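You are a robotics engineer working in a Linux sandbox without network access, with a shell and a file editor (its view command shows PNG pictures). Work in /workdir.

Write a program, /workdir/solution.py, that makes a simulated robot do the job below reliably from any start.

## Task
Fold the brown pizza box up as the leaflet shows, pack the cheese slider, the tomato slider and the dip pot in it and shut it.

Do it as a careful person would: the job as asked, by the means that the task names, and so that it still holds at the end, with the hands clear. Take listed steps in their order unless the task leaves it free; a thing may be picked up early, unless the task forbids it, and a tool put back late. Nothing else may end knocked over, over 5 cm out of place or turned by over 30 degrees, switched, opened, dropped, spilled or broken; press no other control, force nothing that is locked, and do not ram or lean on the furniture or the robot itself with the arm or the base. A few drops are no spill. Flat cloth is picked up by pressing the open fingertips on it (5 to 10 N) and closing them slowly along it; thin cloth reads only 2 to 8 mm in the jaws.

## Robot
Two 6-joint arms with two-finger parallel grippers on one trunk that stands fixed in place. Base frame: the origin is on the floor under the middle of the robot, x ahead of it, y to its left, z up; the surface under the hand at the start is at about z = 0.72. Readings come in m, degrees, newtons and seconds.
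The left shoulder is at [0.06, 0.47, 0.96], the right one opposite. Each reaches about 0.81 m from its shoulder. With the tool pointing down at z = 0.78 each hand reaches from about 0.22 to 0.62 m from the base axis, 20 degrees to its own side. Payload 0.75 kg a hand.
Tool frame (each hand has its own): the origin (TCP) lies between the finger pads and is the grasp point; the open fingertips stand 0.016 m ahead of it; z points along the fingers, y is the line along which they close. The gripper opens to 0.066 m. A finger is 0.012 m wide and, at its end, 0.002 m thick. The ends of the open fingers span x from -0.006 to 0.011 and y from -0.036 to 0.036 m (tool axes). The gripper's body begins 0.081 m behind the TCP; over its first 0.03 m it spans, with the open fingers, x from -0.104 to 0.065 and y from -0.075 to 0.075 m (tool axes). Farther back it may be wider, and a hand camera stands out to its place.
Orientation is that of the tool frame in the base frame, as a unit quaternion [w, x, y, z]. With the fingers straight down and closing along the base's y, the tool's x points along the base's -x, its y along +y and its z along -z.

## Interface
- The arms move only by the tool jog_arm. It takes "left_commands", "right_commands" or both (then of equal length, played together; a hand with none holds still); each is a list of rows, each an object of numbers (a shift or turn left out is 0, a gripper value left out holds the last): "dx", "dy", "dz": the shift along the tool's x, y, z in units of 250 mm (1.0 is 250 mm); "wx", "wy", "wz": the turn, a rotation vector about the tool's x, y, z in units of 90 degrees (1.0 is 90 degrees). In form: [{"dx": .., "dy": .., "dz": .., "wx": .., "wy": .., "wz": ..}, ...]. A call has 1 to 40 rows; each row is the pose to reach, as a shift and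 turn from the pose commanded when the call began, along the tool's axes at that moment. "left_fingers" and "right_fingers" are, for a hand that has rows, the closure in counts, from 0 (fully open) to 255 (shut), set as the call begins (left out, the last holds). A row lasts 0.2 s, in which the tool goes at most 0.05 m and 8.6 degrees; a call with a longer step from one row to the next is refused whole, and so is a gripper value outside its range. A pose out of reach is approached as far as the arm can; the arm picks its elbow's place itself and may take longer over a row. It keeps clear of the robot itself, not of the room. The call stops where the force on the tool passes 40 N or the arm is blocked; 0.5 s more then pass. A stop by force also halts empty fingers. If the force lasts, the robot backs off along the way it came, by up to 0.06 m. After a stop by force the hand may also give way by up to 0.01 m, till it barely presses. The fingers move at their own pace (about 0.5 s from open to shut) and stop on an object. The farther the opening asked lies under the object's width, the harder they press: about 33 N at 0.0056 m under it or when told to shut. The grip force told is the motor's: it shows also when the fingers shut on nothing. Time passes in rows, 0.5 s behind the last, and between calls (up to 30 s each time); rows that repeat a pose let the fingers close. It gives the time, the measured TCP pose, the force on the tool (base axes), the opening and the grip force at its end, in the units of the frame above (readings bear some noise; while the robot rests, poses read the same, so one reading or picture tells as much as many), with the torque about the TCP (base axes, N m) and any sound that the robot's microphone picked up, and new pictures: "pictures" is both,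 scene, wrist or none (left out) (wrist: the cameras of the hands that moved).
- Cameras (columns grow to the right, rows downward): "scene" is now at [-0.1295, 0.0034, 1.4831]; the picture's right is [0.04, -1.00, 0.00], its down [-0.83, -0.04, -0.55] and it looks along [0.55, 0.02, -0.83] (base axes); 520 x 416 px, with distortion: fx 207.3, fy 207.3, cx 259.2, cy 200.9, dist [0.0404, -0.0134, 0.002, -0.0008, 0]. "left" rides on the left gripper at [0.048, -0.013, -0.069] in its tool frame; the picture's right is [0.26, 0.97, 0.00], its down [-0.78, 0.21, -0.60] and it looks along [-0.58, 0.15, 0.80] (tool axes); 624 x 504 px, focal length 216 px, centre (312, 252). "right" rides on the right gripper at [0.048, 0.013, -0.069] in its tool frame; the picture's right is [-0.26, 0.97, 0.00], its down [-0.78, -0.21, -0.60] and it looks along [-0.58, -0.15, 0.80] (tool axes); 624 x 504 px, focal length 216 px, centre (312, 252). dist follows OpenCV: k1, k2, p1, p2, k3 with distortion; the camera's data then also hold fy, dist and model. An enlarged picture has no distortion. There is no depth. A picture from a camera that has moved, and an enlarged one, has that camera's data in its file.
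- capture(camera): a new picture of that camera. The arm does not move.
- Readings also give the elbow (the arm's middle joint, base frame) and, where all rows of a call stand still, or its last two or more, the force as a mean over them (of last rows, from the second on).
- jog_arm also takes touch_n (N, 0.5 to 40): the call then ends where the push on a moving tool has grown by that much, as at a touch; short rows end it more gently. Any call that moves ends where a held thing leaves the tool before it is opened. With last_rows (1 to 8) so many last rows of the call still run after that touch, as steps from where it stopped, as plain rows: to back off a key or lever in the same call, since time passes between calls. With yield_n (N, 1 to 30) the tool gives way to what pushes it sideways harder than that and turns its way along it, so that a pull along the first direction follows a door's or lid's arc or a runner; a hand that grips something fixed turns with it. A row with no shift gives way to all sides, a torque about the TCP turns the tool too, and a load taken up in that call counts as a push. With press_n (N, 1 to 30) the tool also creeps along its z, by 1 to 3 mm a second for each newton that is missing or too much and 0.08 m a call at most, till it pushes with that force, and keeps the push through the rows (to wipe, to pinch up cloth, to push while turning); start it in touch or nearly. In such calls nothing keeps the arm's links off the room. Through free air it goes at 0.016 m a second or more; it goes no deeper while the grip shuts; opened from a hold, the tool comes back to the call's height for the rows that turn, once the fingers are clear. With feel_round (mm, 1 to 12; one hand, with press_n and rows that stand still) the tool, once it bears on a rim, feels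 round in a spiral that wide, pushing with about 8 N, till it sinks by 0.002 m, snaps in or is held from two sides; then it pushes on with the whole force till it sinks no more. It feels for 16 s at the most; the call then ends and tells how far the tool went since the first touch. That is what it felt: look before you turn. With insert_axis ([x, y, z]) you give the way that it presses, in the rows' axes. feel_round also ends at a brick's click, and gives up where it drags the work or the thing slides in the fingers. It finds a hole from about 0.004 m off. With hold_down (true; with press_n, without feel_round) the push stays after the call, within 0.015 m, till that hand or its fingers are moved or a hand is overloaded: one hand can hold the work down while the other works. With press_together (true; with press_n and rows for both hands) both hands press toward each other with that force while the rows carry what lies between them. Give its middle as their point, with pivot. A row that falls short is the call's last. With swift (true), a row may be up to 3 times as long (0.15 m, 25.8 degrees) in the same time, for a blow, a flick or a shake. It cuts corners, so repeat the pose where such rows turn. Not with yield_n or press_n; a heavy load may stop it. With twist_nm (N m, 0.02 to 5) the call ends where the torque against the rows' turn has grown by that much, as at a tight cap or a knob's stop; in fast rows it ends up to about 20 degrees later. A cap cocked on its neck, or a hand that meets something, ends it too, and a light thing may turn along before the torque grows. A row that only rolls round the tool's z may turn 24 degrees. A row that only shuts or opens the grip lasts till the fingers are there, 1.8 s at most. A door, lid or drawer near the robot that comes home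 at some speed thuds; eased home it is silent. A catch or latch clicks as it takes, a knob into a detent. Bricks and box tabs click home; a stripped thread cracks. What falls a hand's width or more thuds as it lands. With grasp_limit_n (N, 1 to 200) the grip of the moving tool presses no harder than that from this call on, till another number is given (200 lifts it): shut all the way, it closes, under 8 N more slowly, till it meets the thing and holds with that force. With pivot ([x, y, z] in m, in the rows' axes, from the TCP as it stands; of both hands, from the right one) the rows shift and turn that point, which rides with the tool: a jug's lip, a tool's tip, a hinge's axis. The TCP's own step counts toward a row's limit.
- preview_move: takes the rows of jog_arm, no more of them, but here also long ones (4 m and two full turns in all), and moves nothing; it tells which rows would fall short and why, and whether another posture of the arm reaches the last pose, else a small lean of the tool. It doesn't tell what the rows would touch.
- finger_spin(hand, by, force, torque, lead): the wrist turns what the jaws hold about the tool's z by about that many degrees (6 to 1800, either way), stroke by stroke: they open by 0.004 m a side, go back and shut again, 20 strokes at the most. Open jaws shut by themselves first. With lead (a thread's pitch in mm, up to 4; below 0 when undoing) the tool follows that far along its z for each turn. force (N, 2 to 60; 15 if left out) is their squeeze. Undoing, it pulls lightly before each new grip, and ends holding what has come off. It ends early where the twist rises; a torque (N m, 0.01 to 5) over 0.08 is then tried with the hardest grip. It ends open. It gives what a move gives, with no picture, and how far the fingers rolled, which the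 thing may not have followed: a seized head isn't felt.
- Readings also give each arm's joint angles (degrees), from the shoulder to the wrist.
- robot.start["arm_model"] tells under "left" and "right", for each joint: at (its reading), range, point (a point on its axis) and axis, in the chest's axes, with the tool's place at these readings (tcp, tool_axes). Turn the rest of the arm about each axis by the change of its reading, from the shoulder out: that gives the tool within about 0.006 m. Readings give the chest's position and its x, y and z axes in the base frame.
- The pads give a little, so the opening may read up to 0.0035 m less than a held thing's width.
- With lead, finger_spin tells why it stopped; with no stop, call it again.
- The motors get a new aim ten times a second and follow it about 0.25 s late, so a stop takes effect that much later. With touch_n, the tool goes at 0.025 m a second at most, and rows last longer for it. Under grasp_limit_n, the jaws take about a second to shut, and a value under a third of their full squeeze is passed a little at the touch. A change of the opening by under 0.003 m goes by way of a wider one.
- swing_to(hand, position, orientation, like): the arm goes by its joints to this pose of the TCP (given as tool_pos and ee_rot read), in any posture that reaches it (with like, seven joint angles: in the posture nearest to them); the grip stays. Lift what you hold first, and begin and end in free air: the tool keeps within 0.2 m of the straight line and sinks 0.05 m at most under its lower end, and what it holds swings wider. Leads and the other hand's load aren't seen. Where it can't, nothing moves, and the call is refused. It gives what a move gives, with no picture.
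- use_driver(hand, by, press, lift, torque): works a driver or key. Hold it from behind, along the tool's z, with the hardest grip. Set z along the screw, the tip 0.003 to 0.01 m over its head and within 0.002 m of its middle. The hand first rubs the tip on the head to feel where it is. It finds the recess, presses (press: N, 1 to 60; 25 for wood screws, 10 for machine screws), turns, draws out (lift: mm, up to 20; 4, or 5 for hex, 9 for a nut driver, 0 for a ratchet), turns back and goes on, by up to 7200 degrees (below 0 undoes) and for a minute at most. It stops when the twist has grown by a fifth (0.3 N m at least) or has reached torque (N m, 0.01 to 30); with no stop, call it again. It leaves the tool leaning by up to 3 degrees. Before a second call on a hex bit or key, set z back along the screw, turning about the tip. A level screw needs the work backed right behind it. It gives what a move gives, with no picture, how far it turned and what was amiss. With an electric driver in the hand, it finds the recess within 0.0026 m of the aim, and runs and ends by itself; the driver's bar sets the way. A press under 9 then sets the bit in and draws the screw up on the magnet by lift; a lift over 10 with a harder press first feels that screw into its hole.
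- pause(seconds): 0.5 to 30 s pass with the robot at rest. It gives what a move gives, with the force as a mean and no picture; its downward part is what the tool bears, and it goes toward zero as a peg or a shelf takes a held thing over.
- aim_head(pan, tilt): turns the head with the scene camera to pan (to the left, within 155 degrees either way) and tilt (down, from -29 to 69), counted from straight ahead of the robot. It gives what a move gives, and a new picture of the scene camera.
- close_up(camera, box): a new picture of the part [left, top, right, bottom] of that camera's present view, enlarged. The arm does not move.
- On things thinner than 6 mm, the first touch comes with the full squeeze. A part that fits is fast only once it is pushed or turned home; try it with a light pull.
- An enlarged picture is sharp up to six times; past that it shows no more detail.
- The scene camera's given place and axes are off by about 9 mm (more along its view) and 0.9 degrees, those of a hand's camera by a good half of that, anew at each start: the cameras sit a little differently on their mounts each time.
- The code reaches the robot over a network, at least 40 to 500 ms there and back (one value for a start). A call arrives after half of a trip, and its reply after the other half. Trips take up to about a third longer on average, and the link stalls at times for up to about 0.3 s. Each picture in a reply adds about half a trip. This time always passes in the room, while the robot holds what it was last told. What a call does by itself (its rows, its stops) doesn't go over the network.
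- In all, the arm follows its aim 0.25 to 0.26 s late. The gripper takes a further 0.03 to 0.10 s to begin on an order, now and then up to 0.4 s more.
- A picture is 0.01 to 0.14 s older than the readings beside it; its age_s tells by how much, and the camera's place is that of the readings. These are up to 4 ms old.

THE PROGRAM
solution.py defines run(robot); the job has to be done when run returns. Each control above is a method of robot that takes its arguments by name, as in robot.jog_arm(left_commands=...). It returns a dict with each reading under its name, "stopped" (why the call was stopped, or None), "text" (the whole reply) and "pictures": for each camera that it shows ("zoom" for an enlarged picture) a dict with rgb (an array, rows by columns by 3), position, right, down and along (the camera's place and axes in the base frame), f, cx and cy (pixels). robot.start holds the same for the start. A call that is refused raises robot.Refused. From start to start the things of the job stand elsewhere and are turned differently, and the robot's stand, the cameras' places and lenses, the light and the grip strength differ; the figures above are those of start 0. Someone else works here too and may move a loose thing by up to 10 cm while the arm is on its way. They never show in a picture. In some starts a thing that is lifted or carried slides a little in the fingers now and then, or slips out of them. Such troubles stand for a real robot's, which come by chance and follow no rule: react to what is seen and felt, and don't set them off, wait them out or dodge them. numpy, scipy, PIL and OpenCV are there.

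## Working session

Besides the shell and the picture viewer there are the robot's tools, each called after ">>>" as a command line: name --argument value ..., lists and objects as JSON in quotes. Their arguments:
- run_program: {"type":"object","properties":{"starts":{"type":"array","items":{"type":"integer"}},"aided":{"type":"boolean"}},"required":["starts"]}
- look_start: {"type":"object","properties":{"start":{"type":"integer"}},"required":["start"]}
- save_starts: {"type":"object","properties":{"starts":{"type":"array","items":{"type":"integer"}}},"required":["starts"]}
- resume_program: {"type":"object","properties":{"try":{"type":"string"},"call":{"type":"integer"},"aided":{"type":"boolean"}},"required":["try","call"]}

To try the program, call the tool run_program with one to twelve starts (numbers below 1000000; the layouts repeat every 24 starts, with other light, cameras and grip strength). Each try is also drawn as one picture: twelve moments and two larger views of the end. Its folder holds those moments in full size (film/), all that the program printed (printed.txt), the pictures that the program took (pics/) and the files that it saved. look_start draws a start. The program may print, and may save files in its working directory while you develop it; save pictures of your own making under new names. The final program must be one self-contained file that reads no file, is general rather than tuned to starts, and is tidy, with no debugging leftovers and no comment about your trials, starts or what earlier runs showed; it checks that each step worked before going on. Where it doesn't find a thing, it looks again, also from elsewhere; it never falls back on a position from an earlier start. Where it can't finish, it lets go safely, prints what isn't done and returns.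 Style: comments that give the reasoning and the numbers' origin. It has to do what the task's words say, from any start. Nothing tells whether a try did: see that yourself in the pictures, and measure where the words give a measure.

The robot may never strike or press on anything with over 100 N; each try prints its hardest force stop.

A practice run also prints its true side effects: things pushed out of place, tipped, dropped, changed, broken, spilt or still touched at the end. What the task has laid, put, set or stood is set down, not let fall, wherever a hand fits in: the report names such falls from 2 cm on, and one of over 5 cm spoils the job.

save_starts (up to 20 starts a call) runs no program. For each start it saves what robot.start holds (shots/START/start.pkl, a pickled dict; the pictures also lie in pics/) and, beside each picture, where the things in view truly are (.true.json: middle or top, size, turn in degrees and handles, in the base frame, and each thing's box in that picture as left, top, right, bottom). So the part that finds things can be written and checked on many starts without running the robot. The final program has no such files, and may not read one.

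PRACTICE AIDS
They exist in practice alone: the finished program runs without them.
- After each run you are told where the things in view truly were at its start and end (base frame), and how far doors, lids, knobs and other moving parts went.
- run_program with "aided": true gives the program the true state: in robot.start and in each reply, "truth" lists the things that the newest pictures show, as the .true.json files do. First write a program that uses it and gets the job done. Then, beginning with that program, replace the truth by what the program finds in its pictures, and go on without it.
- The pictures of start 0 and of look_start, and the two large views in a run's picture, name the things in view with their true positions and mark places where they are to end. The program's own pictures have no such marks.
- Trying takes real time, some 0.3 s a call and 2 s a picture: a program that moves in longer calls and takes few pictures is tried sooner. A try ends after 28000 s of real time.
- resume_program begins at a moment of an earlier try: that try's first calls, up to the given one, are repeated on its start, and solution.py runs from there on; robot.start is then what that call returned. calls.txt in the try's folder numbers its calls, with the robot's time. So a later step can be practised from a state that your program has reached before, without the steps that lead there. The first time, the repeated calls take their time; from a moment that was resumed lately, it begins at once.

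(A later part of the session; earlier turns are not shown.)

```bash
cd /workdir; cat src/c_arm.py src/d_motion.py
```

```text
# ---------------------------------------------------------------- the arms
# Link lengths and joint ranges are those of robot.start['arm_model'].

UPPER_ARM = np.array([59.55, 0.0, 300.0])
FOREARM, HAND = 300.0, 199.7
TOOL_IN_WRIST = np.array([[0.0, 0, 1], [0, 1, 0], [-1, 0, 0]])
JOINT_AXES = (2, 1, 1, 0, 1, 0)
# The elbow is kept off full stretch and the wrist off straight, where small moves need big joint turns.
JOINT_RANGE = np.radians([[-170, 170], [-100, 68], [14, 172], [-170, 170], [12, 120], [-170, 170]])
TIP = np.array([3.3, 0.0, 15.5])     # between the fingers' ends, in the tool frame
FULL_GAP = 66.0

# The joints are springs (N m a radian) with friction: a fixed part (N m) and a share of the load.
# Fitted to how far the readings trail the commands, free and pressing.
STIFFNESS = np.array([65.0, 270, 230, 45, 60, 15])
DRY_FRICTION = np.array([0.32, 0.1, 0.3, 0.08, 0.08, 0.07])
LOAD_FRICTION = 0.36
LONGEST_LEAD = 74.0     # the robot takes an arm that is 86 mm behind its command for blocked

# The hand as balls (x, y, z, radius) in the tool frame: rail, both cameras, motor and wrist.
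HAND_BALLS = np.array(
    [(x, y, -86, 16) for x in (-21, 9) for y in (-60, -36, -12, 12, 36, 60)]
    + [(53, 13, -83, 15), (53, -13, -83, 15), (34, 0, -92, 16), (-58, 0, -106, 22), (-88, 0, -117, 31),
       (0, 22, -120, 30), (0, -22, -120, 30), (0, 0, -160, 35), (0, 0, -200, 36)], float)
# One finger likewise, y counted from its end's inner face; the first ball is the part that does the touching.
FINGER_BALLS = np.array([(2.7, 3, 8, 5), (1.7, 6.5, -5, 8), (0.6, 10, -19, 11), (-0.5, 14, -34, 14),
                         (12, 17.5, -44, 12), (-14, 17.5, -44, 12), (-1.6, 17, -62, 16)], float)
FINGER_COUNT = 2 * len(FINGER_BALLS)
RADII = np.r_[np.repeat(FINGER_BALLS[:, 3], 2), HAND_BALLS[:, 3], [32] * 6, [40] * 4]

# The plate that carries both shoulders overhangs the table, lower than the box's walls stand; measured in pictures.
PLATE = Slab(rectangle(-250, 170, -600, 600), 73, t=np.array([0, 0, 760.0]))
TABLE_TOP = Slab(rectangle(-2000, 2000, -2000, 2000), 500, t=np.array([0, 0, TABLE - 500]))

Way = namedtuple('Way', 'tip R force step', defaults=(NO_FORCE, 10.0))


def chain(shoulder, q):
    """For any array of postures: joint axes, points on them, the tip and the tool's axes."""
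    R = np.broadcast_to(np.eye(3), q.shape[:-1] + (3, 3))
    p = np.broadcast_to(shoulder, q.shape[:-1] + (3,))
    axes, points = [], []
    links = {1: UPPER_ARM, 2: np.array([FOREARM, 0, 0]), 5: np.array([HAND, 0, 0])}
    for j, axis in enumerate(JOINT_AXES):
        axes.append(R[..., axis])
        points.append(p)
        R = R @ rot(axis, q[..., j] - (np.pi / 2 if j == 2 else 0))
        if j in links:
            p = p + R @ links[j]
    R = R @ TOOL_IN_WRIST
    return np.stack(axes, -2), np.stack(points, -2), p + R @ TIP, R


def finger_counts(gap):
    """Closure counts for an opening; the linkage is slightly curved."""
    return int(round(np.interp(gap, [0, 24, 45, FULL_GAP], [255, 160, 80, 0])))


class Arm:
    """One arm. Postures are true joint angles: the readings plus the offsets found by calibration."""

    def __init__(self, name):
        side = 1 if name == 'left' else -1
        self.name = name
        self.shoulder = np.array([60.0, 470.0 * side, 960.0])
        self.signs = np.array([-1, 1, 1, -1, 1, -1]) if side > 0 else np.ones(6)
        self.offsets = np.zeros(6)
        self.q = self.read = self.sent = self.mount = None     # aim, reading, last command, camera place
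        self.sliding = np.zeros(6)                             # which way each joint's friction was last taken up
        self.force = NO_FORCE
        self.gap, self.holding = FULL_GAP, False

    def pose(self, q=None):
        return chain(self.shoulder, self.q if q is None else q)[2:]

    def measured(self):
        return self.read + self.offsets

    def solve(self, tip, R):
        """The elbow-up, wrist-down posture for any array of poses; nan where out of reach."""
        wrist_R = R @ TOOL_IN_WRIST.T
        w = tip - R @ TIP - wrist_R[..., 0] * HAND - self.shoulder
        r, d = np.hypot(w[..., 0], w[..., 1]), norm(w)
        upper, crank = norm(UPPER_ARM), np.arctan2(UPPER_ARM[0], UPPER_ARM[2])
        c = (upper ** 2 + d ** 2 - FOREARM ** 2) / (2 * upper * d)
        raised = np.pi / 2 - np.arctan2(w[..., 2], r) - np.arccos(np.where(abs(c) < 1, c, np.nan))
        q0, q1 = np.arctan2(w[..., 1], w[..., 0]), raised - crank
        q2 = np.arctan2(r - upper * np.sin(raised), w[..., 2] - upper * np.cos(raised)) % (2 * np.pi) - q1
        M = np.swapaxes(rot(2, q0) @ rot(1, q1 + q2 - np.pi / 2), -1, -2) @ wrist_R
        return np.stack([q0, q1, q2, np.arctan2(M[..., 1, 0], -M[..., 2, 0]),
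                         np.arccos(np.clip(M[..., 0, 0], -1, 1)), np.arctan2(M[..., 0, 1], M[..., 0, 2])], -1)

    def balls(self, q=None, gap=None):
        """Centres of the balls that cover fingers, hand, forearm and upper arm."""
        _, points, tip, R = chain(self.shoulder, self.q if q is None else q)
        fingers = np.repeat(FINGER_BALLS[:, :3], 2, axis=0)
        fingers[:, 1] += (self.gap if gap is None else gap) / 2
        fingers[1::2, 1] *= -1
        hand = (np.r_[fingers, HAND_BALLS[:, :3]] - TIP) @ np.swapaxes(R, -1, -2) + tip[..., None, :]
        shoulder, elbow, wrist = (points[..., j, None, :] for j in (1, 2, 4))
        return np.concatenate([hand, wrist + (elbow - wrist) * np.linspace(1 / 6, 1, 6)[:, None],
                               elbow + (shoulder - elbow) * np.linspace(0.15, 0.6, 4)[:, None]], -2)

    def off_plate(self, q, gap):
        """The robot keeps a margin to its plate by its own readings, which lack the offsets: the room that leaves."""
        return clearance(self.balls(q - self.offsets, gap), [PLATE]) - 3

    def command_for(self, q, force):
        """The TCP pose to command so that the soft joints come to rest at q, pushing with that force."""
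        axes, points, tip, R = chain(self.shoulder, q)
        elbow, wrist = points[2], points[4]
        masses = ((1, 0.8, points[1] + (elbow - points[1]) * 0.7), (2, 0.8, elbow + (wrist - elbow) * 0.55),
                  (4, 0.4, wrist + (tip - wrist) * 0.23), (5, 0.6, tip + R @ [-18, 0, -115]))
        weight = sum(np.cross(axes, (at - points) / 1000) @ UP * 9.81 * kg * (np.arange(6) <= last)
                     for last, kg, at in masses)
        push = np.cross(axes, (tip - points) / 1000) @ force
        friction = DRY_FRICTION + LOAD_FRICTION * abs(weight + push)
        # What the robot's own weight compensation leaves over grows with the shoulder's load.
        load = -weight[1]
        sag = np.radians([0, -0.15 * (load - 6), 0.08 * (load - 7), 0.3, -0.1 * (load - 7), -0.2])
        tip, R = self.pose(q - self.offsets + sag + (push + friction * self.sliding) / STIFFNESS)
        aim, aim_R = self.pose(q - self.offsets)
        if norm(tip - R @ TIP - aim + aim_R @ TIP) > LONGEST_LEAD:
            return self.command_for(q, force * 0.96)
        return tip - R @ TIP, R


def joint_room(q):
    """Degrees left to the nearest end of a joint's range."""
    room = np.degrees(np.minimum(q - JOINT_RANGE[:, 0], JOINT_RANGE[:, 1] - q).min(-1))
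    return np.nan_to_num(room, nan=-99)


def clearance(balls, solids, skip=0):
    """Least distance from the balls, but for the first 'skip', to any of the solids."""
    least = np.full(balls.shape[:-2], 999.0)
    for solid in solids:
        least = np.minimum(least, (solid.distance(balls[..., skip:, :]) - RADII[skip:]).min(-1))
    return least


def arm_to_arm(a, b):
    squares = (a ** 2).sum(-1)[..., :, None] + (b ** 2).sum(-1)[..., None, :] - 2 * a @ np.swapaxes(b, -1, -2)
    return (np.sqrt(np.maximum(squares, 0)) - RADII[:, None] - RADII).min((-1, -2))


# ---------------------------------------------------------------- moving

Plan = namedtuple('Plan', 'score arm R index tips q balls')


def tilted(toward, lean, side, roll=0.0):
    """Tool axes with the wrist leaning 'toward' and to the left of that; at roll 0 the jaws close that way."""
    across = np.cross(UP, toward)
    z = -unit(UP + np.multiply.outer(np.tan(np.radians(lean)), toward)
              + np.multiply.outer(np.tan(np.radians(side)), across))
    return frame(z, np.cross(z, across)) @ rot(2, np.radians(roll))


def resting_height(R):
    """How far above a level surface the middle of the tilted 10 x 4 mm tip is when it touches."""
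    return 4.9 * abs(R[..., 2, 0]) + 2 * abs(R[..., 2, 1])


class Mover:
    """Plays paths on the robot and finds paths that keep clear of the room and the other arm."""

    def __init__(self, robot):
        self.robot = robot
        self.left, self.right = self.arms = Arm('left'), Arm('right')
        self.rng = np.random.default_rng(0)
        self.box = None
        self.things = {}        # everything on the table but the box, as slabs
        self.clicks = 0
        self.shy = 0.0          # how much farther from the robot the box has to be for the present step
        self.take(robot.start)
        for arm in self.arms:
            arm.q, arm.sent = arm.measured(), self.tool_reading(arm)

    def other(self, arm):
        return self.right if arm is self.left else self.left

    def tool_reading(self, arm):
        w, x, y, z = self.reply[arm.name + '_ee_rot']
        return np.array(self.reply[arm.name + '_tool_pos']) * 1000, Rotation.from_quat([x, y, z, w]).as_matrix()

    def opening(self, arm):
        return self.reply[arm.name + '_finger_gap'] * 1000

    def take(self, reply):
        """Note a reply. Joint readings are rounded to 0.1 degrees, so the finer tool reading sharpens them."""
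        self.reply = reply
        self.clicks += sum(line.count('click') for line in re.findall(r'^heard:.*', reply['text'], re.M))
        for arm in self.arms:
            q = np.radians(np.delete(reply[arm.name + '_joint angles'], 2)) * arm.signs
            p, R = self.tool_reading(arm)
            axes, points, tip, R_joints = chain(arm.shoulder, q)
            tcp = tip - R_joints @ TIP
            rates = np.r_[np.cross(axes, tcp - points).T / 0.1, axes.T / 0.0012, np.eye(6) / 0.0005]
            misses = np.r_[(p - tcp) / 0.1, turn_vector(R @ R_joints.T) / 0.0012, np.zeros(6)]
            arm.read = q + np.linalg.lstsq(rates, misses, rcond=None)[0]
        return reply

    def play(self, paths, gaps=None, **options):
        """Run lists of (posture, force), one row each, on one or both arms."""
        count = max(len(path) for path in paths.values())
        poses = {}
        for arm, path in paths.items():
            poses[arm] = []
            for q, force in path + path[-1:] * (count - len(path)):
                axes, points, tip, _ = chain(arm.shoulder, q)
                # Friction acts against the way each joint goes; a growing push sinks in by 0.25 mm a newton.
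                sink = 0.25 * force * max(1 - norm(arm.force) / max(norm(force), 1e-6), 0)
                shift = q - arm.q + np.linalg.solve(np.c_[np.cross(axes, tip - points), axes].T, np.r_[sink, 0, 0, 0])
                arm.sliding = np.clip(arm.sliding + shift / np.radians(0.08), -1, 1)
                arm.q, arm.force = q, force
                poses[arm].append(arm.command_for(q, force))
        for arm, gap in (gaps or {}).items():
            arm.gap = gap
            options[arm.name + '_fingers'] = finger_counts(gap)
        slides = 0
        while poses[arm]:
            poses = {arm: seq[1:] for arm, seq in self.legal_rows(poses).items()}
            for arm, seq in poses.items():
                p0, R0 = arm.sent
                options[arm.name + '_commands'] = [
                    dict(zip(('dx', 'dy', 'dz', 'wx', 'wy', 'wz'),
                             np.r_[(p - p0) @ R0 / 250, turn_vector(R0.T @ R) / (np.pi / 2)].tolist()))
                    for p, R in seq[:40]]
            try:
                stopped = self.take(self.robot.jog_arm(**options))['stopped']
            except self.robot.Refused as refusal:
                for arm in paths:
                    arm.force = NO_FORCE
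                    arm.q = arm.measured()
                raise Miss(str(refusal)) from refusal
            for arm, seq in poses.items():
                arm.sent = self.tool_reading(arm) if stopped else seq[:40][-1]
            # Open jaws that slide off a panel are taken for a lost hold; that is no reason to stop.
            slid = re.search(r'row (\d+) \((\w+) hand\): the held thing left', stopped or '')
            if stopped and not (slid and not getattr(self, slid[2]).holding):
                for arm in paths:
                    arm.q, arm.force = arm.measured(), NO_FORCE
                raise Miss(stopped)
            slides += bool(slid)
            poses = {arm: seq[int(slid[1]) - (slides < 4) if slid else 40:] for arm, seq in poses.items()}
            for arm in paths:
                if f'{arm.name} hand out of reach' in self.reply['text'] and not poses[arm] and (
                        norm(arm.pose(arm.measured())[0] - arm.pose()[0]) > 9 + norm(arm.force)):
                    self.settle(arm)
                    self.shy += 8 * ("would meet the robot's body" in self.reply['text'])
                    raise Miss(f'the {arm.name} hand fell short')

    @staticmethod
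    def legal_rows(poses):
        """The last commanded pose and these, with more between where a row would pass 50 mm or 8.6 degrees."""
        rows = {arm: [arm.sent] for arm in poses}
        for goals in zip(*poses.values()):
            steps = [(seq[-1], p - seq[-1][0], turn_vector(seq[-1][1].T @ R))
                     for seq, (p, R) in zip(rows.values(), goals)]
            parts = int(max(max(norm(d) / 48, np.degrees(norm(w)) / 8.4) for _, d, w in steps)) + 1
            for seq, ((p, R), d, w) in zip(rows.values(), steps):
                seq += [(p + d * i / parts, R @ turn(w * i / parts)) for i in range(1, parts + 1)]
        return rows

    def straight(self, arm, ways):
        """Rows that take the tip through the ways in straight lines."""
        (tip, R), force, rows = arm.pose(), arm.force, []
        for way in ways:
            w = turn_vector(R.T @ way.R)
            count = max(1, int(np.ceil(max(norm(way.tip - tip) / way.step, np.degrees(norm(w)) / 6,
                                           norm(way.force - force) / 6) - 1e-6)))
            for f in np.arange(1, count + 1) / count:
                q = arm.solve(tip + (way.tip - tip) * f, R @ turn(w * f))
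                if joint_room(q) < -9 or abs(q - (rows[-1][0] if rows else arm.q)).max() > 1:
                    raise Miss(f'the {arm.name} arm cannot follow its path')
                rows.append((q, force + (way.force - force) * f))
            tip, R, force = way.tip, way.R, way.force
        return rows

    def move(self, arm, *ways, gap=None, rest=0, **options):
        """Move one hand. If the other presses on the box, it leans against half of the sideways push."""
        rows = self.straight(arm, ways or [Way(*arm.pose(), arm.force)])
        paths = {arm: rows + rows[-1:] * rest}
        holder = self.other(arm)
        if holder.force[2] < 0 and any(force.any() for _, force in rows):
            paths[holder] = [(holder.q, np.r_[-force[:2] / 2, holder.force[2]]) for _, force in rows]
        self.play(paths, None if gap is None else {arm: gap}, **options)

    def settle(self, arm):
        """In free air: put what the arm is off its aim into the next commands."""
        arm.q = arm.measured()
        arm.sent = arm.command_for(arm.q, arm.force)

    def room(self):
        return [PLATE, *self.things.values()]

    def rate(self, arm, R, tips, gap, boxes, touched=(), cost=0.0, keep=30):
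        """The best of many strokes, whose tip passes tips[:, k] with axes R or R[:, k] while the box is boxes[k].

        The fingers may touch the named panels and come down to the table; all else should stay 25 mm off.
        """
        q = arm.solve(tips, R if R.ndim == 4 else R[:, None])
        room = joint_room(q).min(1)
        smooth = abs(np.diff(q, axis=1, prepend=q[:, :1])).max((1, 2)) < 2.2
        index = np.flatnonzero((room > 0) & smooth)
        q, cost = q[index], np.broadcast_to(cost, len(R))[index]
        balls = arm.balls(q, gap)
        clear = np.minimum(clearance(balls, self.room()), clearance(balls, [TABLE_TOP], FINGER_COUNT)).min(1)
        near = clear < 45
        clear[near] = np.minimum(clear[near], arm.off_plate(q[near], gap).min(1))
        for k, box in enumerate(boxes):
            at = balls[:, min(k, q.shape[1] - 1)]
            clear = np.minimum(clear, clearance(at, box.solids(), FINGER_COUNT))
            clear = np.minimum(clear, clearance(at, box.solids(*touched), 2) + 10)
        score = (np.minimum(clear, 25) + 3 * np.minimum(clear - 10, 0) + 0.5 * np.minimum(room[index], 15)
                 - cost - 1.5 * abs(q[:, 0] - arm.q).max(1))
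        return [Plan(score[i], arm, R[index[i]], index[i], tips[index[i]], q[i], balls[i])
                for i in np.argsort(-score)[:keep] if clear[i] > 3]

    @staticmethod
    def pair(first, second):
        """The best two plans, one of each list, that also keep the arms apart: score and both plans."""
        best = -np.inf, None, None
        scores, balls = np.array([b.score for b in second]), np.array([b.balls for b in second], np.float32)
        for a in first if second else ():
            hopeful = np.flatnonzero(a.score + scores + 30 > best[0])
            if len(hopeful):
                apart = arm_to_arm(a.balls.astype(np.float32), balls[hopeful, :, None]).min((1, 2))
                total = a.score + scores[hopeful] + np.minimum(apart, 30) + 3 * np.minimum(apart - 15, 0)
                total[apart < 6] = -np.inf
                if total.max() > best[0]:
                    best = total.max(), a, second[hopeful[total.argmax()]]
        return best

    def free_space(self, arm, q, gap):
        balls = arm.balls(q, gap)
        solids = self.room() + [TABLE_TOP] + (self.box.solids() if self.box else [])
        return np.minimum(clearance(balls, solids), arm_to_arm(balls, self.other(arm).balls()) - 5)

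    def route(self, arm, goal, gap):
        """Postures from here to the goal with straight, free joint moves between them; None if none is found."""
        nodes = [arm.q, goal]
        for q in (arm.q, goal):
            tip, R = arm.pose(q)
            home = unit((arm.shoulder - tip) * [1, 1, 0])
            nodes += [arm.solve(tip + shift, R) for d in (25, 60, 130)
                      for shift in (UP * d, -R[:, 2] * d, (UP + home) * d)]
            spread = tip + UP * 130 + home * 60 + self.rng.normal(0, 70, (25, 3))
            nodes += list(arm.solve(spread, Rotation.from_rotvec(self.rng.normal(0, 0.3, (25, 3))).as_matrix() @ R))
        nodes = np.array(nodes[:2] + [q for q in nodes[2:] if joint_room(q) > 0])
        tips, space = arm.pose(nodes)[0], self.free_space(arm, nodes, gap)

        def length(i, j):
            return max(norm(tips[i] - tips[j]) / 45, np.degrees(abs(nodes[i] - nodes[j]).max()) / 8)

        def free(i, j):
            f = np.linspace(0, 1, int(3 * length(i, j)) + 3)
            wanted = np.minimum(20, np.minimum(space[i] + 12 * f * length(i, j) / 4,
                                               space[j] + 12 * (1 - f) * length(i, j) / 4) - 2)
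            return (self.free_space(arm, nodes[i] + f[:, None] * (nodes[j] - nodes[i]), gap) > wanted).all()

        queue, done = [(0.0, 0.0, [0])], set()
        while queue:
            _, so_far, path = heapq.heappop(queue)
            if path[-1] in done or (len(path) > 1 and not free(*path[-2:])):
                continue
            if path[-1] == 1:
                return nodes[path]
            done.add(path[-1])
            for j in range(len(nodes)):
                if j not in done and (j == 1 or space[j] > 15):
                    total = so_far + length(path[-1], j) + 1
                    heapq.heappush(queue, (total + length(j, 1), total, path + [j]))
        return None

    def fly(self, arm, tip, R, gap=None, **options):
        """Take a free hand to a pose, sending the other one out of the way if it has to."""
        goal = arm.solve(tip, R)
        if joint_room(goal) < -9:
            raise Miss(f'a place is out of reach of the {arm.name} arm')
        other, widest = self.other(arm), max(arm.gap, gap or 0)
        crowded = arm_to_arm(arm.balls(goal, widest), other.balls()) < 30 and not other.force.any()
        postures = None if crowded else self.route(arm, goal, widest)
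        if postures is None and not other.force.any() and norm(other.pose()[0] - self.parking(other)) > 30:
            self.park(other)
        if postures is None:
            postures = self.route(arm, goal, widest)
        if postures is None:
            raise Miss(f'no free way for the {arm.name} arm')
        rows = []
        for a, b in zip(postures, postures[1:]):
            tips, axes = arm.pose(a + np.linspace(0, 1, 11)[:, None] * (b - a))
            turns = np.degrees(norm(turn_vector(np.swapaxes(axes[:-1], 1, 2) @ axes[1:])))
            count = int(10 * max(norm(np.diff(tips, axis=0)).max() / 40, turns.max() / 7.5)) + 1
            rows += [(a + (b - a) * f, NO_FORCE) for f in np.r_[np.arange(1, count + 1) / count, 1]]
        self.play({arm: rows}, None if gap is None else {arm: gap}, **options)
        self.settle(arm)

    @staticmethod
    def parking(arm):
        """Well above the table and off to the arm's own side."""
        return np.array([300.0, arm.shoulder[1] * 0.75, 1060.0])

    def park(self, arm):
        R = tilted(np.array([0.0, 1.0, 0.0]), np.zeros(12), np.zeros(12), np.arange(12) * 30.0)
        tips = np.broadcast_to(self.parking(arm), (12, 1, 3))
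        self.fly(arm, self.parking(arm), self.rate(arm, R, tips, arm.gap, [])[0].R)
```

```bash
cd /workdir; sed -n 1,370p src/f_fold.py
```

```text
# ---------------------------------------------------------------- folding
# Measured on this card: a crease bent to some angle springs back to 0.64 of what that exceeds 15 degrees,
# and resists with about 1.6 N mm a radian for each mm of its length.

HOLD_FORCE = 24.0       # on the base: with the finger's friction enough for the folds, and well under the 40 N stop
EDGE_PUSH = 12.5        # on a flat panel's edge: enough to lift it past its yield, less than the holder bears
FOLD_GAP = 40.0
WALL_HEIGHT = 58.0
STRIP = tuple(TUCKED)
NOSE_UP = 36.0                  # what the back wall's crease keeps of a right angle, under the box's weight
SPREAD = {'side': 70, 'fron': 55, 'wing': 32, 'flap': 64}      # how far from its middle a panel's edge is worked at
STRIP_SPOTS = (22, 52, 82)      # along the inner wall's edge: on a tab or clear of both
# Where the box is wished to be (x, y, heading) for each part of the work. They follow from the robot's build:
# there both arms reach with bent wrists, and the panels that rise pass its plate. best_place fits them to the room.
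PLACES = {name: np.array(place, float) for name, place in {
    'side-': (311, -191, 45), 'side+': (345, -215, 42), 'back ear+': (378, -205, 46), 'ears': (305, -160, 47),
    'front wall': (310, -175, 48), 'lid': (518, -4, 46), 'packing': (358, -100, 68)}.items()}


def rest_after(peak):
    return 0.64 * max(peak - 15, 0)


def peak_for(rest):
    return rest / 0.64 + 15


def fold_force(angle, rest, length, radius):
    return 1.6 * length * np.radians(max(angle - max(rest, rest_after(angle)), 0)) / radius


def some_of(steps, count):
    """Evenly spaced steps of a stroke, enough to plan it by."""
    return [steps[k] for k in np.linspace(0, len(steps) - 1, count).astype(int)]


def stacked(ways):
    """Tips and axes of many strokes, from a list of their steps."""
    return np.stack([way[0] for way in ways], 1), np.stack([way[1] for way in ways], 1)


def outer_finger(R, outward, gap):
    """From between the jaws to the end of the finger that lies toward 'outward'."""
    y = R[..., 1]
    return y * np.sign(np.sum(y * outward, axis=-1, keepdims=True)) * gap / 2


def under_edge(edge, radial, outward, depth, R, gap=FOLD_GAP):
    """Where the tip is when a panel's edge has ridden 'depth' up the outer finger's face.

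    Once the panel is steeper than the finger, the finger's end pushes on its face, that far from the edge.
    """
    along = np.cross(UP, outward)
    down = unit(R[..., 2] - np.multiply.outer(R[..., 2] @ along, along))
    steeper = (-radial @ outward > down @ outward)[..., None]
    return edge + depth * np.where(steeper, -radial, down) - outer_finger(R, outward, gap)


class Folder(Watcher):
    """The folds. One hand presses the box on the table, the other works."""

    def __init__(self, robot):
        super().__init__(robot)
        self.peaks = {}             # how far each crease has been bent

    def insist(self, what, done, action, panel, tries, place=None, slack=6):
        """Bring the box to its place and attempt a step at a panel, until the look after it shows that it is done."""
        self.shy = 0.0
        for _ in range(tries):
            if done():
                return
            if place is not None:
                self.bring(place + [min(self.shy, 21), 0, 0], slack)
            self.attempt(what, action, panel)
        if not done():
            raise GiveUp(f'could not {what}')

    def attempt(self, what, action, panel=None):
        before = self.box
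        for step in (action, self.withdraw):
            try:
                step()
            except Miss as miss:
                print(f'Trouble on the way to {what}: {miss}')
        self.look(panel, before)

    def withdraw(self):
        """Take all push off both hands, loosen their hold and lift them the way that is freest."""
        for arm in self.arms:
            if arm.force.any():
                arm.q = arm.measured()
            if arm.holding:
                self.release(arm, self.opening(arm) + 20)
        paths = {}
        for arm in self.arms:
            tip, R = arm.pose()
            if tip[2] < TABLE + 75:
                ups = UP - np.linspace(0, 1, 4)[:, None] * R[:, 2] * [1, 1, 0] / max(-R[2, 2], 0.5)
                tips = tip + ups[:, None] * np.linspace(0, TABLE + 85 - tip[2], 7)[1:, None]
                space = np.nan_to_num(self.free_space(arm, arm.solve(tips, R), arm.gap), nan=-99)
                freest = np.minimum(space, 20).sum(1).argmax()
                paths[arm] = self.straight(arm, [Way(tip, R), Way(tips[freest, -1], R, step=25)])
        if paths:
            self.play(paths)

    def stand_clear(self):
        for step in (self.withdraw, lambda: self.park(self.left), lambda: self.park(self.right)):
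            try:
                step()
            except Miss as miss:
                print(f'Trouble in drawing back: {miss}')

    def best_place(self, wish, shapes, margin, *tasks):
        """The place nearest the wished one where the box, in all these shapes, keeps a margin to the room.

        Each task lists ways (arm, opening, tips, axes) to work at the box as it stands; one should be possible there.
        """
        here = self.box.place
        points = np.concatenate([rim_points(shape)[::6] for shape in shapes]
                                + [slab.world(np.c_[slab.corners, 0 * slab.offsets])
                                   for shape in shapes for slab in shape.solids()])
        outside = {name: solid for name, solid in (self.things | {'plate': PLATE}).items()
                   if name == 'tray' or self.box.slabs['base'].distance(solid.t) > 5}
        best = wish
        for spread in (35, 25, 10, 4):
            places = best + self.rng.normal(0, spread, (200, 3)) * [1, 1, 0.18] * np.arange(200).clip(0, 1)[:, None]
            turns = rot(2, np.radians(places[:, 2] - here[2]))

            def there(points):
                return (points - here * [1, 1, 0]) @ np.swapaxes(turns, 1, 2) + (places * [1, 1, 0])[:, None]

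            # If it cannot be helped, the tray may be nudged; the leaflet less so, and the rest not at all.
            cost = norm((places - wish) * [1, 1, 4])
            for name, solid in outside.items():
                overlap = np.maximum(margin - solid.distance(there(points), sideways=True).min(1), 0)
                cost += {'tray': 0.5, 'leaflet': 4}.get(name, 20) * overlap ** 2
            for task in tasks:
                hardships = []
                for arm, gap, tips, R in task:
                    q = arm.solve(there(tips), turns[:, None] @ R)
                    clear = np.nan_to_num(np.minimum(clearance(arm.balls(q, gap), self.room()), arm.off_plate(q, gap)))
                    hardships.append((np.maximum(6 - joint_room(q), 0) ** 2 + np.maximum(14 - clear, 0) ** 2).max(1))
                cost += 2 * np.min(hardships, axis=0)
            best = places[cost.argmin()]
        return best

    def pressing_plans(self, arm, spots, boxes, keep=300, dragged=None):
        """Ways to press with the shut fingers on one of the spots (u, v) of the panels that lie on the table."""
        n = 900
        home = unit((arm.shoulder - boxes[0].at(*spots[0])) * [1, 1, 0])
        R = tilted(home, self.rng.uniform(-30, 52, n), self.rng.uniform(-42, 42, n), self.rng.uniform(-180, 180, n))
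        choice = self.rng.integers(len(spots), size=n)
        spots = np.c_[np.array(spots)[choice], CARD + resting_height(R)]
        places = [boxes[0]] + [dragged] * bool(dragged)
        tips = np.stack([box.slabs[box.ground].world(spots) for box in places], 1)
        tilt = np.degrees(np.arccos(-R[:, 2, 2]))
        flat = [name for name in PANELS if all(box.axes(name)[2, 2] > 0.99 for box in boxes)]
        cost = 0.1 * tilt + np.maximum(tilt - 42, 0) + 2 * choice * bool(dragged)
        return self.rate(arm, R, tips, 0, boxes + places[1:], flat, cost, keep)

    def ridge_plans(self, arm, u, alongs, boxes):
        """Ways to press on the wall top with the shut fingers, their broad way across it so that they stay on it."""
        n, (out, along, _) = 400, self.box.axes()
        lean, ahead = self.rng.uniform(-45, 45, n), self.rng.uniform(-12, 12, n)
        R = tilted(along, lean, -ahead, self.rng.choice([0, 180], n) + self.rng.uniform(-25, 25, n))
        spots = np.c_[np.full(n, u), self.rng.choice(alongs, n), WALL_HEIGHT + resting_height(R)]
        return self.rate(arm, R, self.box.slabs['base'].world(spots)[:, None], 0, boxes,
                         (*STRIP, 'side+', 'front ear+', 'front ear-'), abs(lean) / 8 + abs(ahead) / 4, 100)

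    def team(self, options):
        """Of several (worker's plans, holder's plans), the best pair."""
        score, work, hold = max((self.pair(*option) for option in options), key=lambda found: found[0])
        if work is None:
            raise Miss('there is no room for both hands')
        return work, hold

    def make_room(self, arm, postures):
        """Park the other hand if it is near any of these postures."""
        other = self.other(arm)
        if arm_to_arm(arm.balls(postures), other.balls()).min() < 30 and not other.force.any():
            self.park(other)

    def hover(self, arm, tip, R, gap):
        """Come to a place above the work and take out what the arm is off there."""
        self.fly(arm, tip, R, gap)
        self.move(arm, Way(tip, R), rest=1)
        if not self.other(arm).force.any():
            self.check_place()

    def press(self, plan, force=HOLD_FORCE):
        tip, R = plan.tips[0], plan.R
        self.make_room(plan.arm, plan.q)
        self.hover(plan.arm, tip + UP * 18, R, 0)
        self.move(plan.arm, Way(tip, R, step=6), Way(tip, R, -UP * force), rest=1)

    def drag(self, place):
        """Drag the flat blank under two pressing fingers, which grip the card a little better than the table does.

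        They press far apart and near the corners of panels, or the table's friction would win in a turn;
        for the same reason the finger that goes less far presses less.
        """
        start, end = self.box, self.box.moved(place)
        spots = {self.left: [(120, 130), (120, 80), (70, 130), (75, 80), (175, 75), (120, 40)],
                 self.right: [(-120, -130), (-70, -130), (-120, -80), (-75, -80), (-170, -75), (-75, -40)]}
        plans = self.team([[self.pressing_plans(arm, spots[arm], [start], 40, end) for arm in self.arms]])
        travels = [norm(plan.tips[1] - plan.tips[0]) for plan in plans]
        loads = {plan.arm: 5 + 9 * travel / max(travels) for plan, travel in zip(plans, travels)}
        for plan in plans:
            self.press(plan, loads[plan.arm])
        aims = {plan.arm: plan.tips[0] for plan in plans}
        for share in (1, 0.6, 0.6):
            left = [(plan.tips[1] - plan.arm.pose(plan.arm.measured())[0]) * [1, 1, 0] for plan in plans]
            if max(norm(left)) < 5:
                break
            paths = {}
            for plan, d in zip(plans, left):
                tips = np.linspace(aims[plan.arm], aims[plan.arm] + d * share, int(max(norm(left)) / 10) + 3)
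                force = 2.5 * d / max(norm(d), 5) - UP * loads[plan.arm]
                paths[plan.arm] = [(plan.arm.solve(tip, plan.R), force) for tip in [*tips, tips[-1]]]
                aims[plan.arm] = tips[-1]
            if any(joint_room(path[-1][0]) < -9 for path in paths.values()):
                break
            self.play(paths)
        self.box = end

    def pinch(self, arm, force=14):
        """Shut the jaws on card, so lightly that their opening still shows whether there is any."""
        arm.holding = True
        self.move(arm, gap=0, rest=5, grasp_limit_n=force)
        if self.opening(arm) < 0.7:
            raise Miss('the jaws shut on nothing')

    def release(self, arm, gap):
        arm.holding = False
        self.move(arm, gap=gap, rest=2, grasp_limit_n=200)

    def pinch_pose(self, box, name, along, depth, side, flip):
        """Tip and axes for the jaws astride a standing wall, 'depth' down from its top, the wrist leaning along it."""
        crease, angle = box.crease(name), box.angles[name]
        z = -np.multiply.outer(cos(side), crease.radial(angle)) - np.multiply.outer(sin(side), crease.along)
        tip = (crease.middle + crease.radial(angle) * (PANELS[name].reach - depth)
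               + crease.normal(angle) * PANELS['wall top'].reach / 2 * (name == 'front wall')
               + np.multiply.outer(along, crease.along))
        return tip, frame(z, np.multiply.outer(flip, crease.normal(angle)))

    def holding_plans(self, arm, boxes, name, depth, swivel=False):
        """Ways to come down astride a standing wall, go along with all these boxes and leave it again.

        With 'swivel' the hand keeps its axes and lets the wall turn between the fingers.
        """
        n, path = 300, [boxes[0], *boxes, boxes[-1]]
        along, side = self.rng.uniform(-1, 1, n) * SPREAD[name[:4]], self.rng.uniform(-35, 35, n)
        flip = self.rng.choice([-1, 1], n)
        tips, R = stacked([self.pinch_pose(box, name, along, depth, side, flip) for box in path])
        if swivel:
            R[:] = R[:, :1]
        tips[:, [0, -1]] -= R[..., 2][:, [0, -1]] * (depth + 20)
        return self.rate(arm, R, tips, 32, path, STRIP if name == 'front wall' else [name],
                         abs(along) / 20 + abs(side) / 8)

    def grab(self, plan, force):
        """Pinch a wall as planned. Returns the ways from there on."""
        ways = [Way(*pose) for pose in zip(plan.tips, plan.R)]
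        self.make_room(plan.arm, plan.q)
        self.hover(plan.arm, *ways[0][:2], 32)
        self.move(plan.arm, ways[1])
        self.pinch(plan.arm, force)
        return ways[1:]

    def take_hold(self, boxes, walls, depth=24, force=14):
        """Pinch one of the walls with the hand that goes best along with the boxes. Returns the arm and its ways."""
        plans = [plan for name in walls for arm in self.arms for plan in self.holding_plans(arm, boxes, name, depth)]
        if not plans:
            raise Miss('no hand can get hold of the box')
        plan = max(plans, key=lambda plan: plan.score)
        return plan.arm, self.grab(plan, force)

    def shift(self, place, walls):
        """Pinch one of the standing walls and slide the box along the table."""
        arm, (start, end, away) = self.take_hold([self.box, self.box.moved(place)], walls)
        self.move(arm, *[way._replace(tip=way.tip + UP * 3) for way in (start, end)], end, rest=1)
        self.box = self.box.moved(place)
        self.release(arm, 32)
        self.move(arm, away)

    def edge_stroke(self, name, start, peak, R, swing, along):
        """Box and way for each step of the stroke that raises a panel whose edge is off the table.

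        Past upright the hand leans back by 'swing' more, which spares reach.
        """
        crease, reach = self.box.crease(name), PANELS[name].reach
        # At the flap the arm is so stiff that the finger has to stay off the table, or it would jam there.
        steps, first_depth = [], np.clip(reach * sin(start) - 5 * (name == 'flap'), 0, 12)
        for angle in np.linspace(start, peak, int((peak - start) / 6) + 2):
            depth = np.interp(angle, [start + 15, start + 50], [first_depth, 12])
            axes = about(crease.along, swing * np.interp(angle, [70, 125], [0, 1])) @ R
            tip = under_edge(crease.point(angle, reach, along), crease.radial(angle), crease.out, depth, axes)
            force = (0.8 * fold_force(angle, start, 176, reach - depth) * crease.normal(angle)
                     - np.interp(angle, [25, 55], [6, 0]) * crease.radial(angle))
            steps.append((self.box.folded({name: angle}), Way(tip, axes, force)))
        return steps

    def lifter(self, name):
        """The arm whose wrist is well bent at a panel's edge. A straight one is stiff and jams on the table."""
        return self.right if name in ('side-', 'wing-', 'flap') else self.left

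    def plan_lift(self, name, stroke, alongs, inwards, off_line=20):
        """Both hands' parts in a stroke that starts at the edge of a panel; the holder presses in line with it.

        The open hand leans 15 degrees away from the panel, so that the finger's face is a steep ramp.
        Returns the holder's plan, the working arm, its axes at the first touch, and the stroke's arguments.
        """
        box, crease, n = self.box, self.box.crease(name), 250
        lean, side = self.rng.uniform(10, 22, n), self.rng.uniform(17, 28, n) * self.rng.choice([-1, 1], n)
        flip, swing = self.rng.choice([0, 180], n), self.rng.uniform(0, 28, n)
        R = tilted(crease.out, lean, side, flip)
        first = tilted(crease.out, self.rng.uniform(3, lean - 4), -3 * np.sign(side), flip + 12 * np.sign(side))
        options = []
        for along in alongs:
            steps = stroke(R, swing, along)
            boxes, ways = zip(steps[0], *some_of(steps, 5), steps[1])
            tips = np.stack([way.tip for way in ways], 1)
            tips[:, :2] += crease.out * 8
            tips[:, -1] += UP * 15 - crease.out * 50        # where the soft arm jumps to if the finger slips off
            axes = np.stack([first] + [way.R for way in ways[1:]], 1)
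            spots = [(crease.middle + crease.along * (along + aside) - crease.out * inward - box.at(0, 0))
                     @ box.axes()[:2].T for aside in (-off_line, 0, off_line) for inward in inwards]
            cost = 0.5 * abs(lean - 15) + 0.3 * (abs(side) - 17) + abs(along) / 25 + swing / 20
            touched = STRIP if name == 'front wall' else [name]
            for arm in self.arms:
                plans = self.rate(arm, axes, tips, FOLD_GAP, boxes, touched, cost + 40 * (arm is not self.lifter(name)))
                options.append(([plan._replace(index=(plan.index, along)) for plan in plans],
                                self.pressing_plans(self.other(arm), spots, list(boxes[1:6:2]))))
        work, hold = self.team(options)
        i, along = work.index
        return hold, work.arm, first[i], (R[i], swing[i], along)

    def engage_edge(self, arm, R, tip, force, outward):
        """Bring the finger down beside the edge, onto the table if the edge is low, and up to it."""
        low = tip[2] - abs(R[2, 1]) * FOLD_GAP / 2 < TABLE + 2
        tip, down = tip + UP * 4.9 * abs(R[2, 0]), -UP * 5 * low
        self.hover(arm, tip + outward * 8 + UP * 12, R, FOLD_GAP)
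        self.move(arm, Way(tip + outward * 7, R, NO_FORCE, 5), Way(tip + outward * 7, R, down), Way(tip, R, down, 4),
                  Way(tip, R, force + down), rest=1)

    def start_lift(self, arm, first, R, crease, reach, along):
        """Flat card offers no gap to get under: push on its edge, and return the ways that lift it by 33 degrees.

        One corner of the finger's end takes the edge up by friction. That would slip at about 15 degrees,
        so after 4 mm the hand rocks from the axes 'first' to R, which walks the other corner under the edge.
        """
        corner = np.array([4.9 * np.sign(R[2, 0]), 0, 0])

        def way(angle, axes):
            tip = crease.point(angle, reach, along) - outer_finger(axes, crease.out, FOLD_GAP) - axes @ corner
            force = fold_force(angle, 0, 176, reach) * crease.normal(angle) - EDGE_PUSH * crease.radial(angle)
            return Way(tip, axes, force, 3)

        ways = [way(0, first), way(5, first), way(8, frame(R[:, 2], first[:, 1])), way(9, R)]
        self.engage_edge(arm, first, ways[0].tip, ways[0].force, crease.out)
        return ways + [way(angle, R) for angle in range(12, 34, 3)]

    def overbend(self, name, rest):
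        """How far to bend a crease for it to rest at 'rest': further each time that it has stayed short."""
        now, last = self.box.angles[name], self.peaks.get(name, 0)
        more = np.clip((rest - now) / 0.64, 6, 15) if last and now > rest_after(last) - 20 else 0
        return max(peak_for(rest), last + more)

    def check_edge(self, arm):
        """An edge that bears on the finger pushes the jaws open, which the gripper's motor feels."""
```

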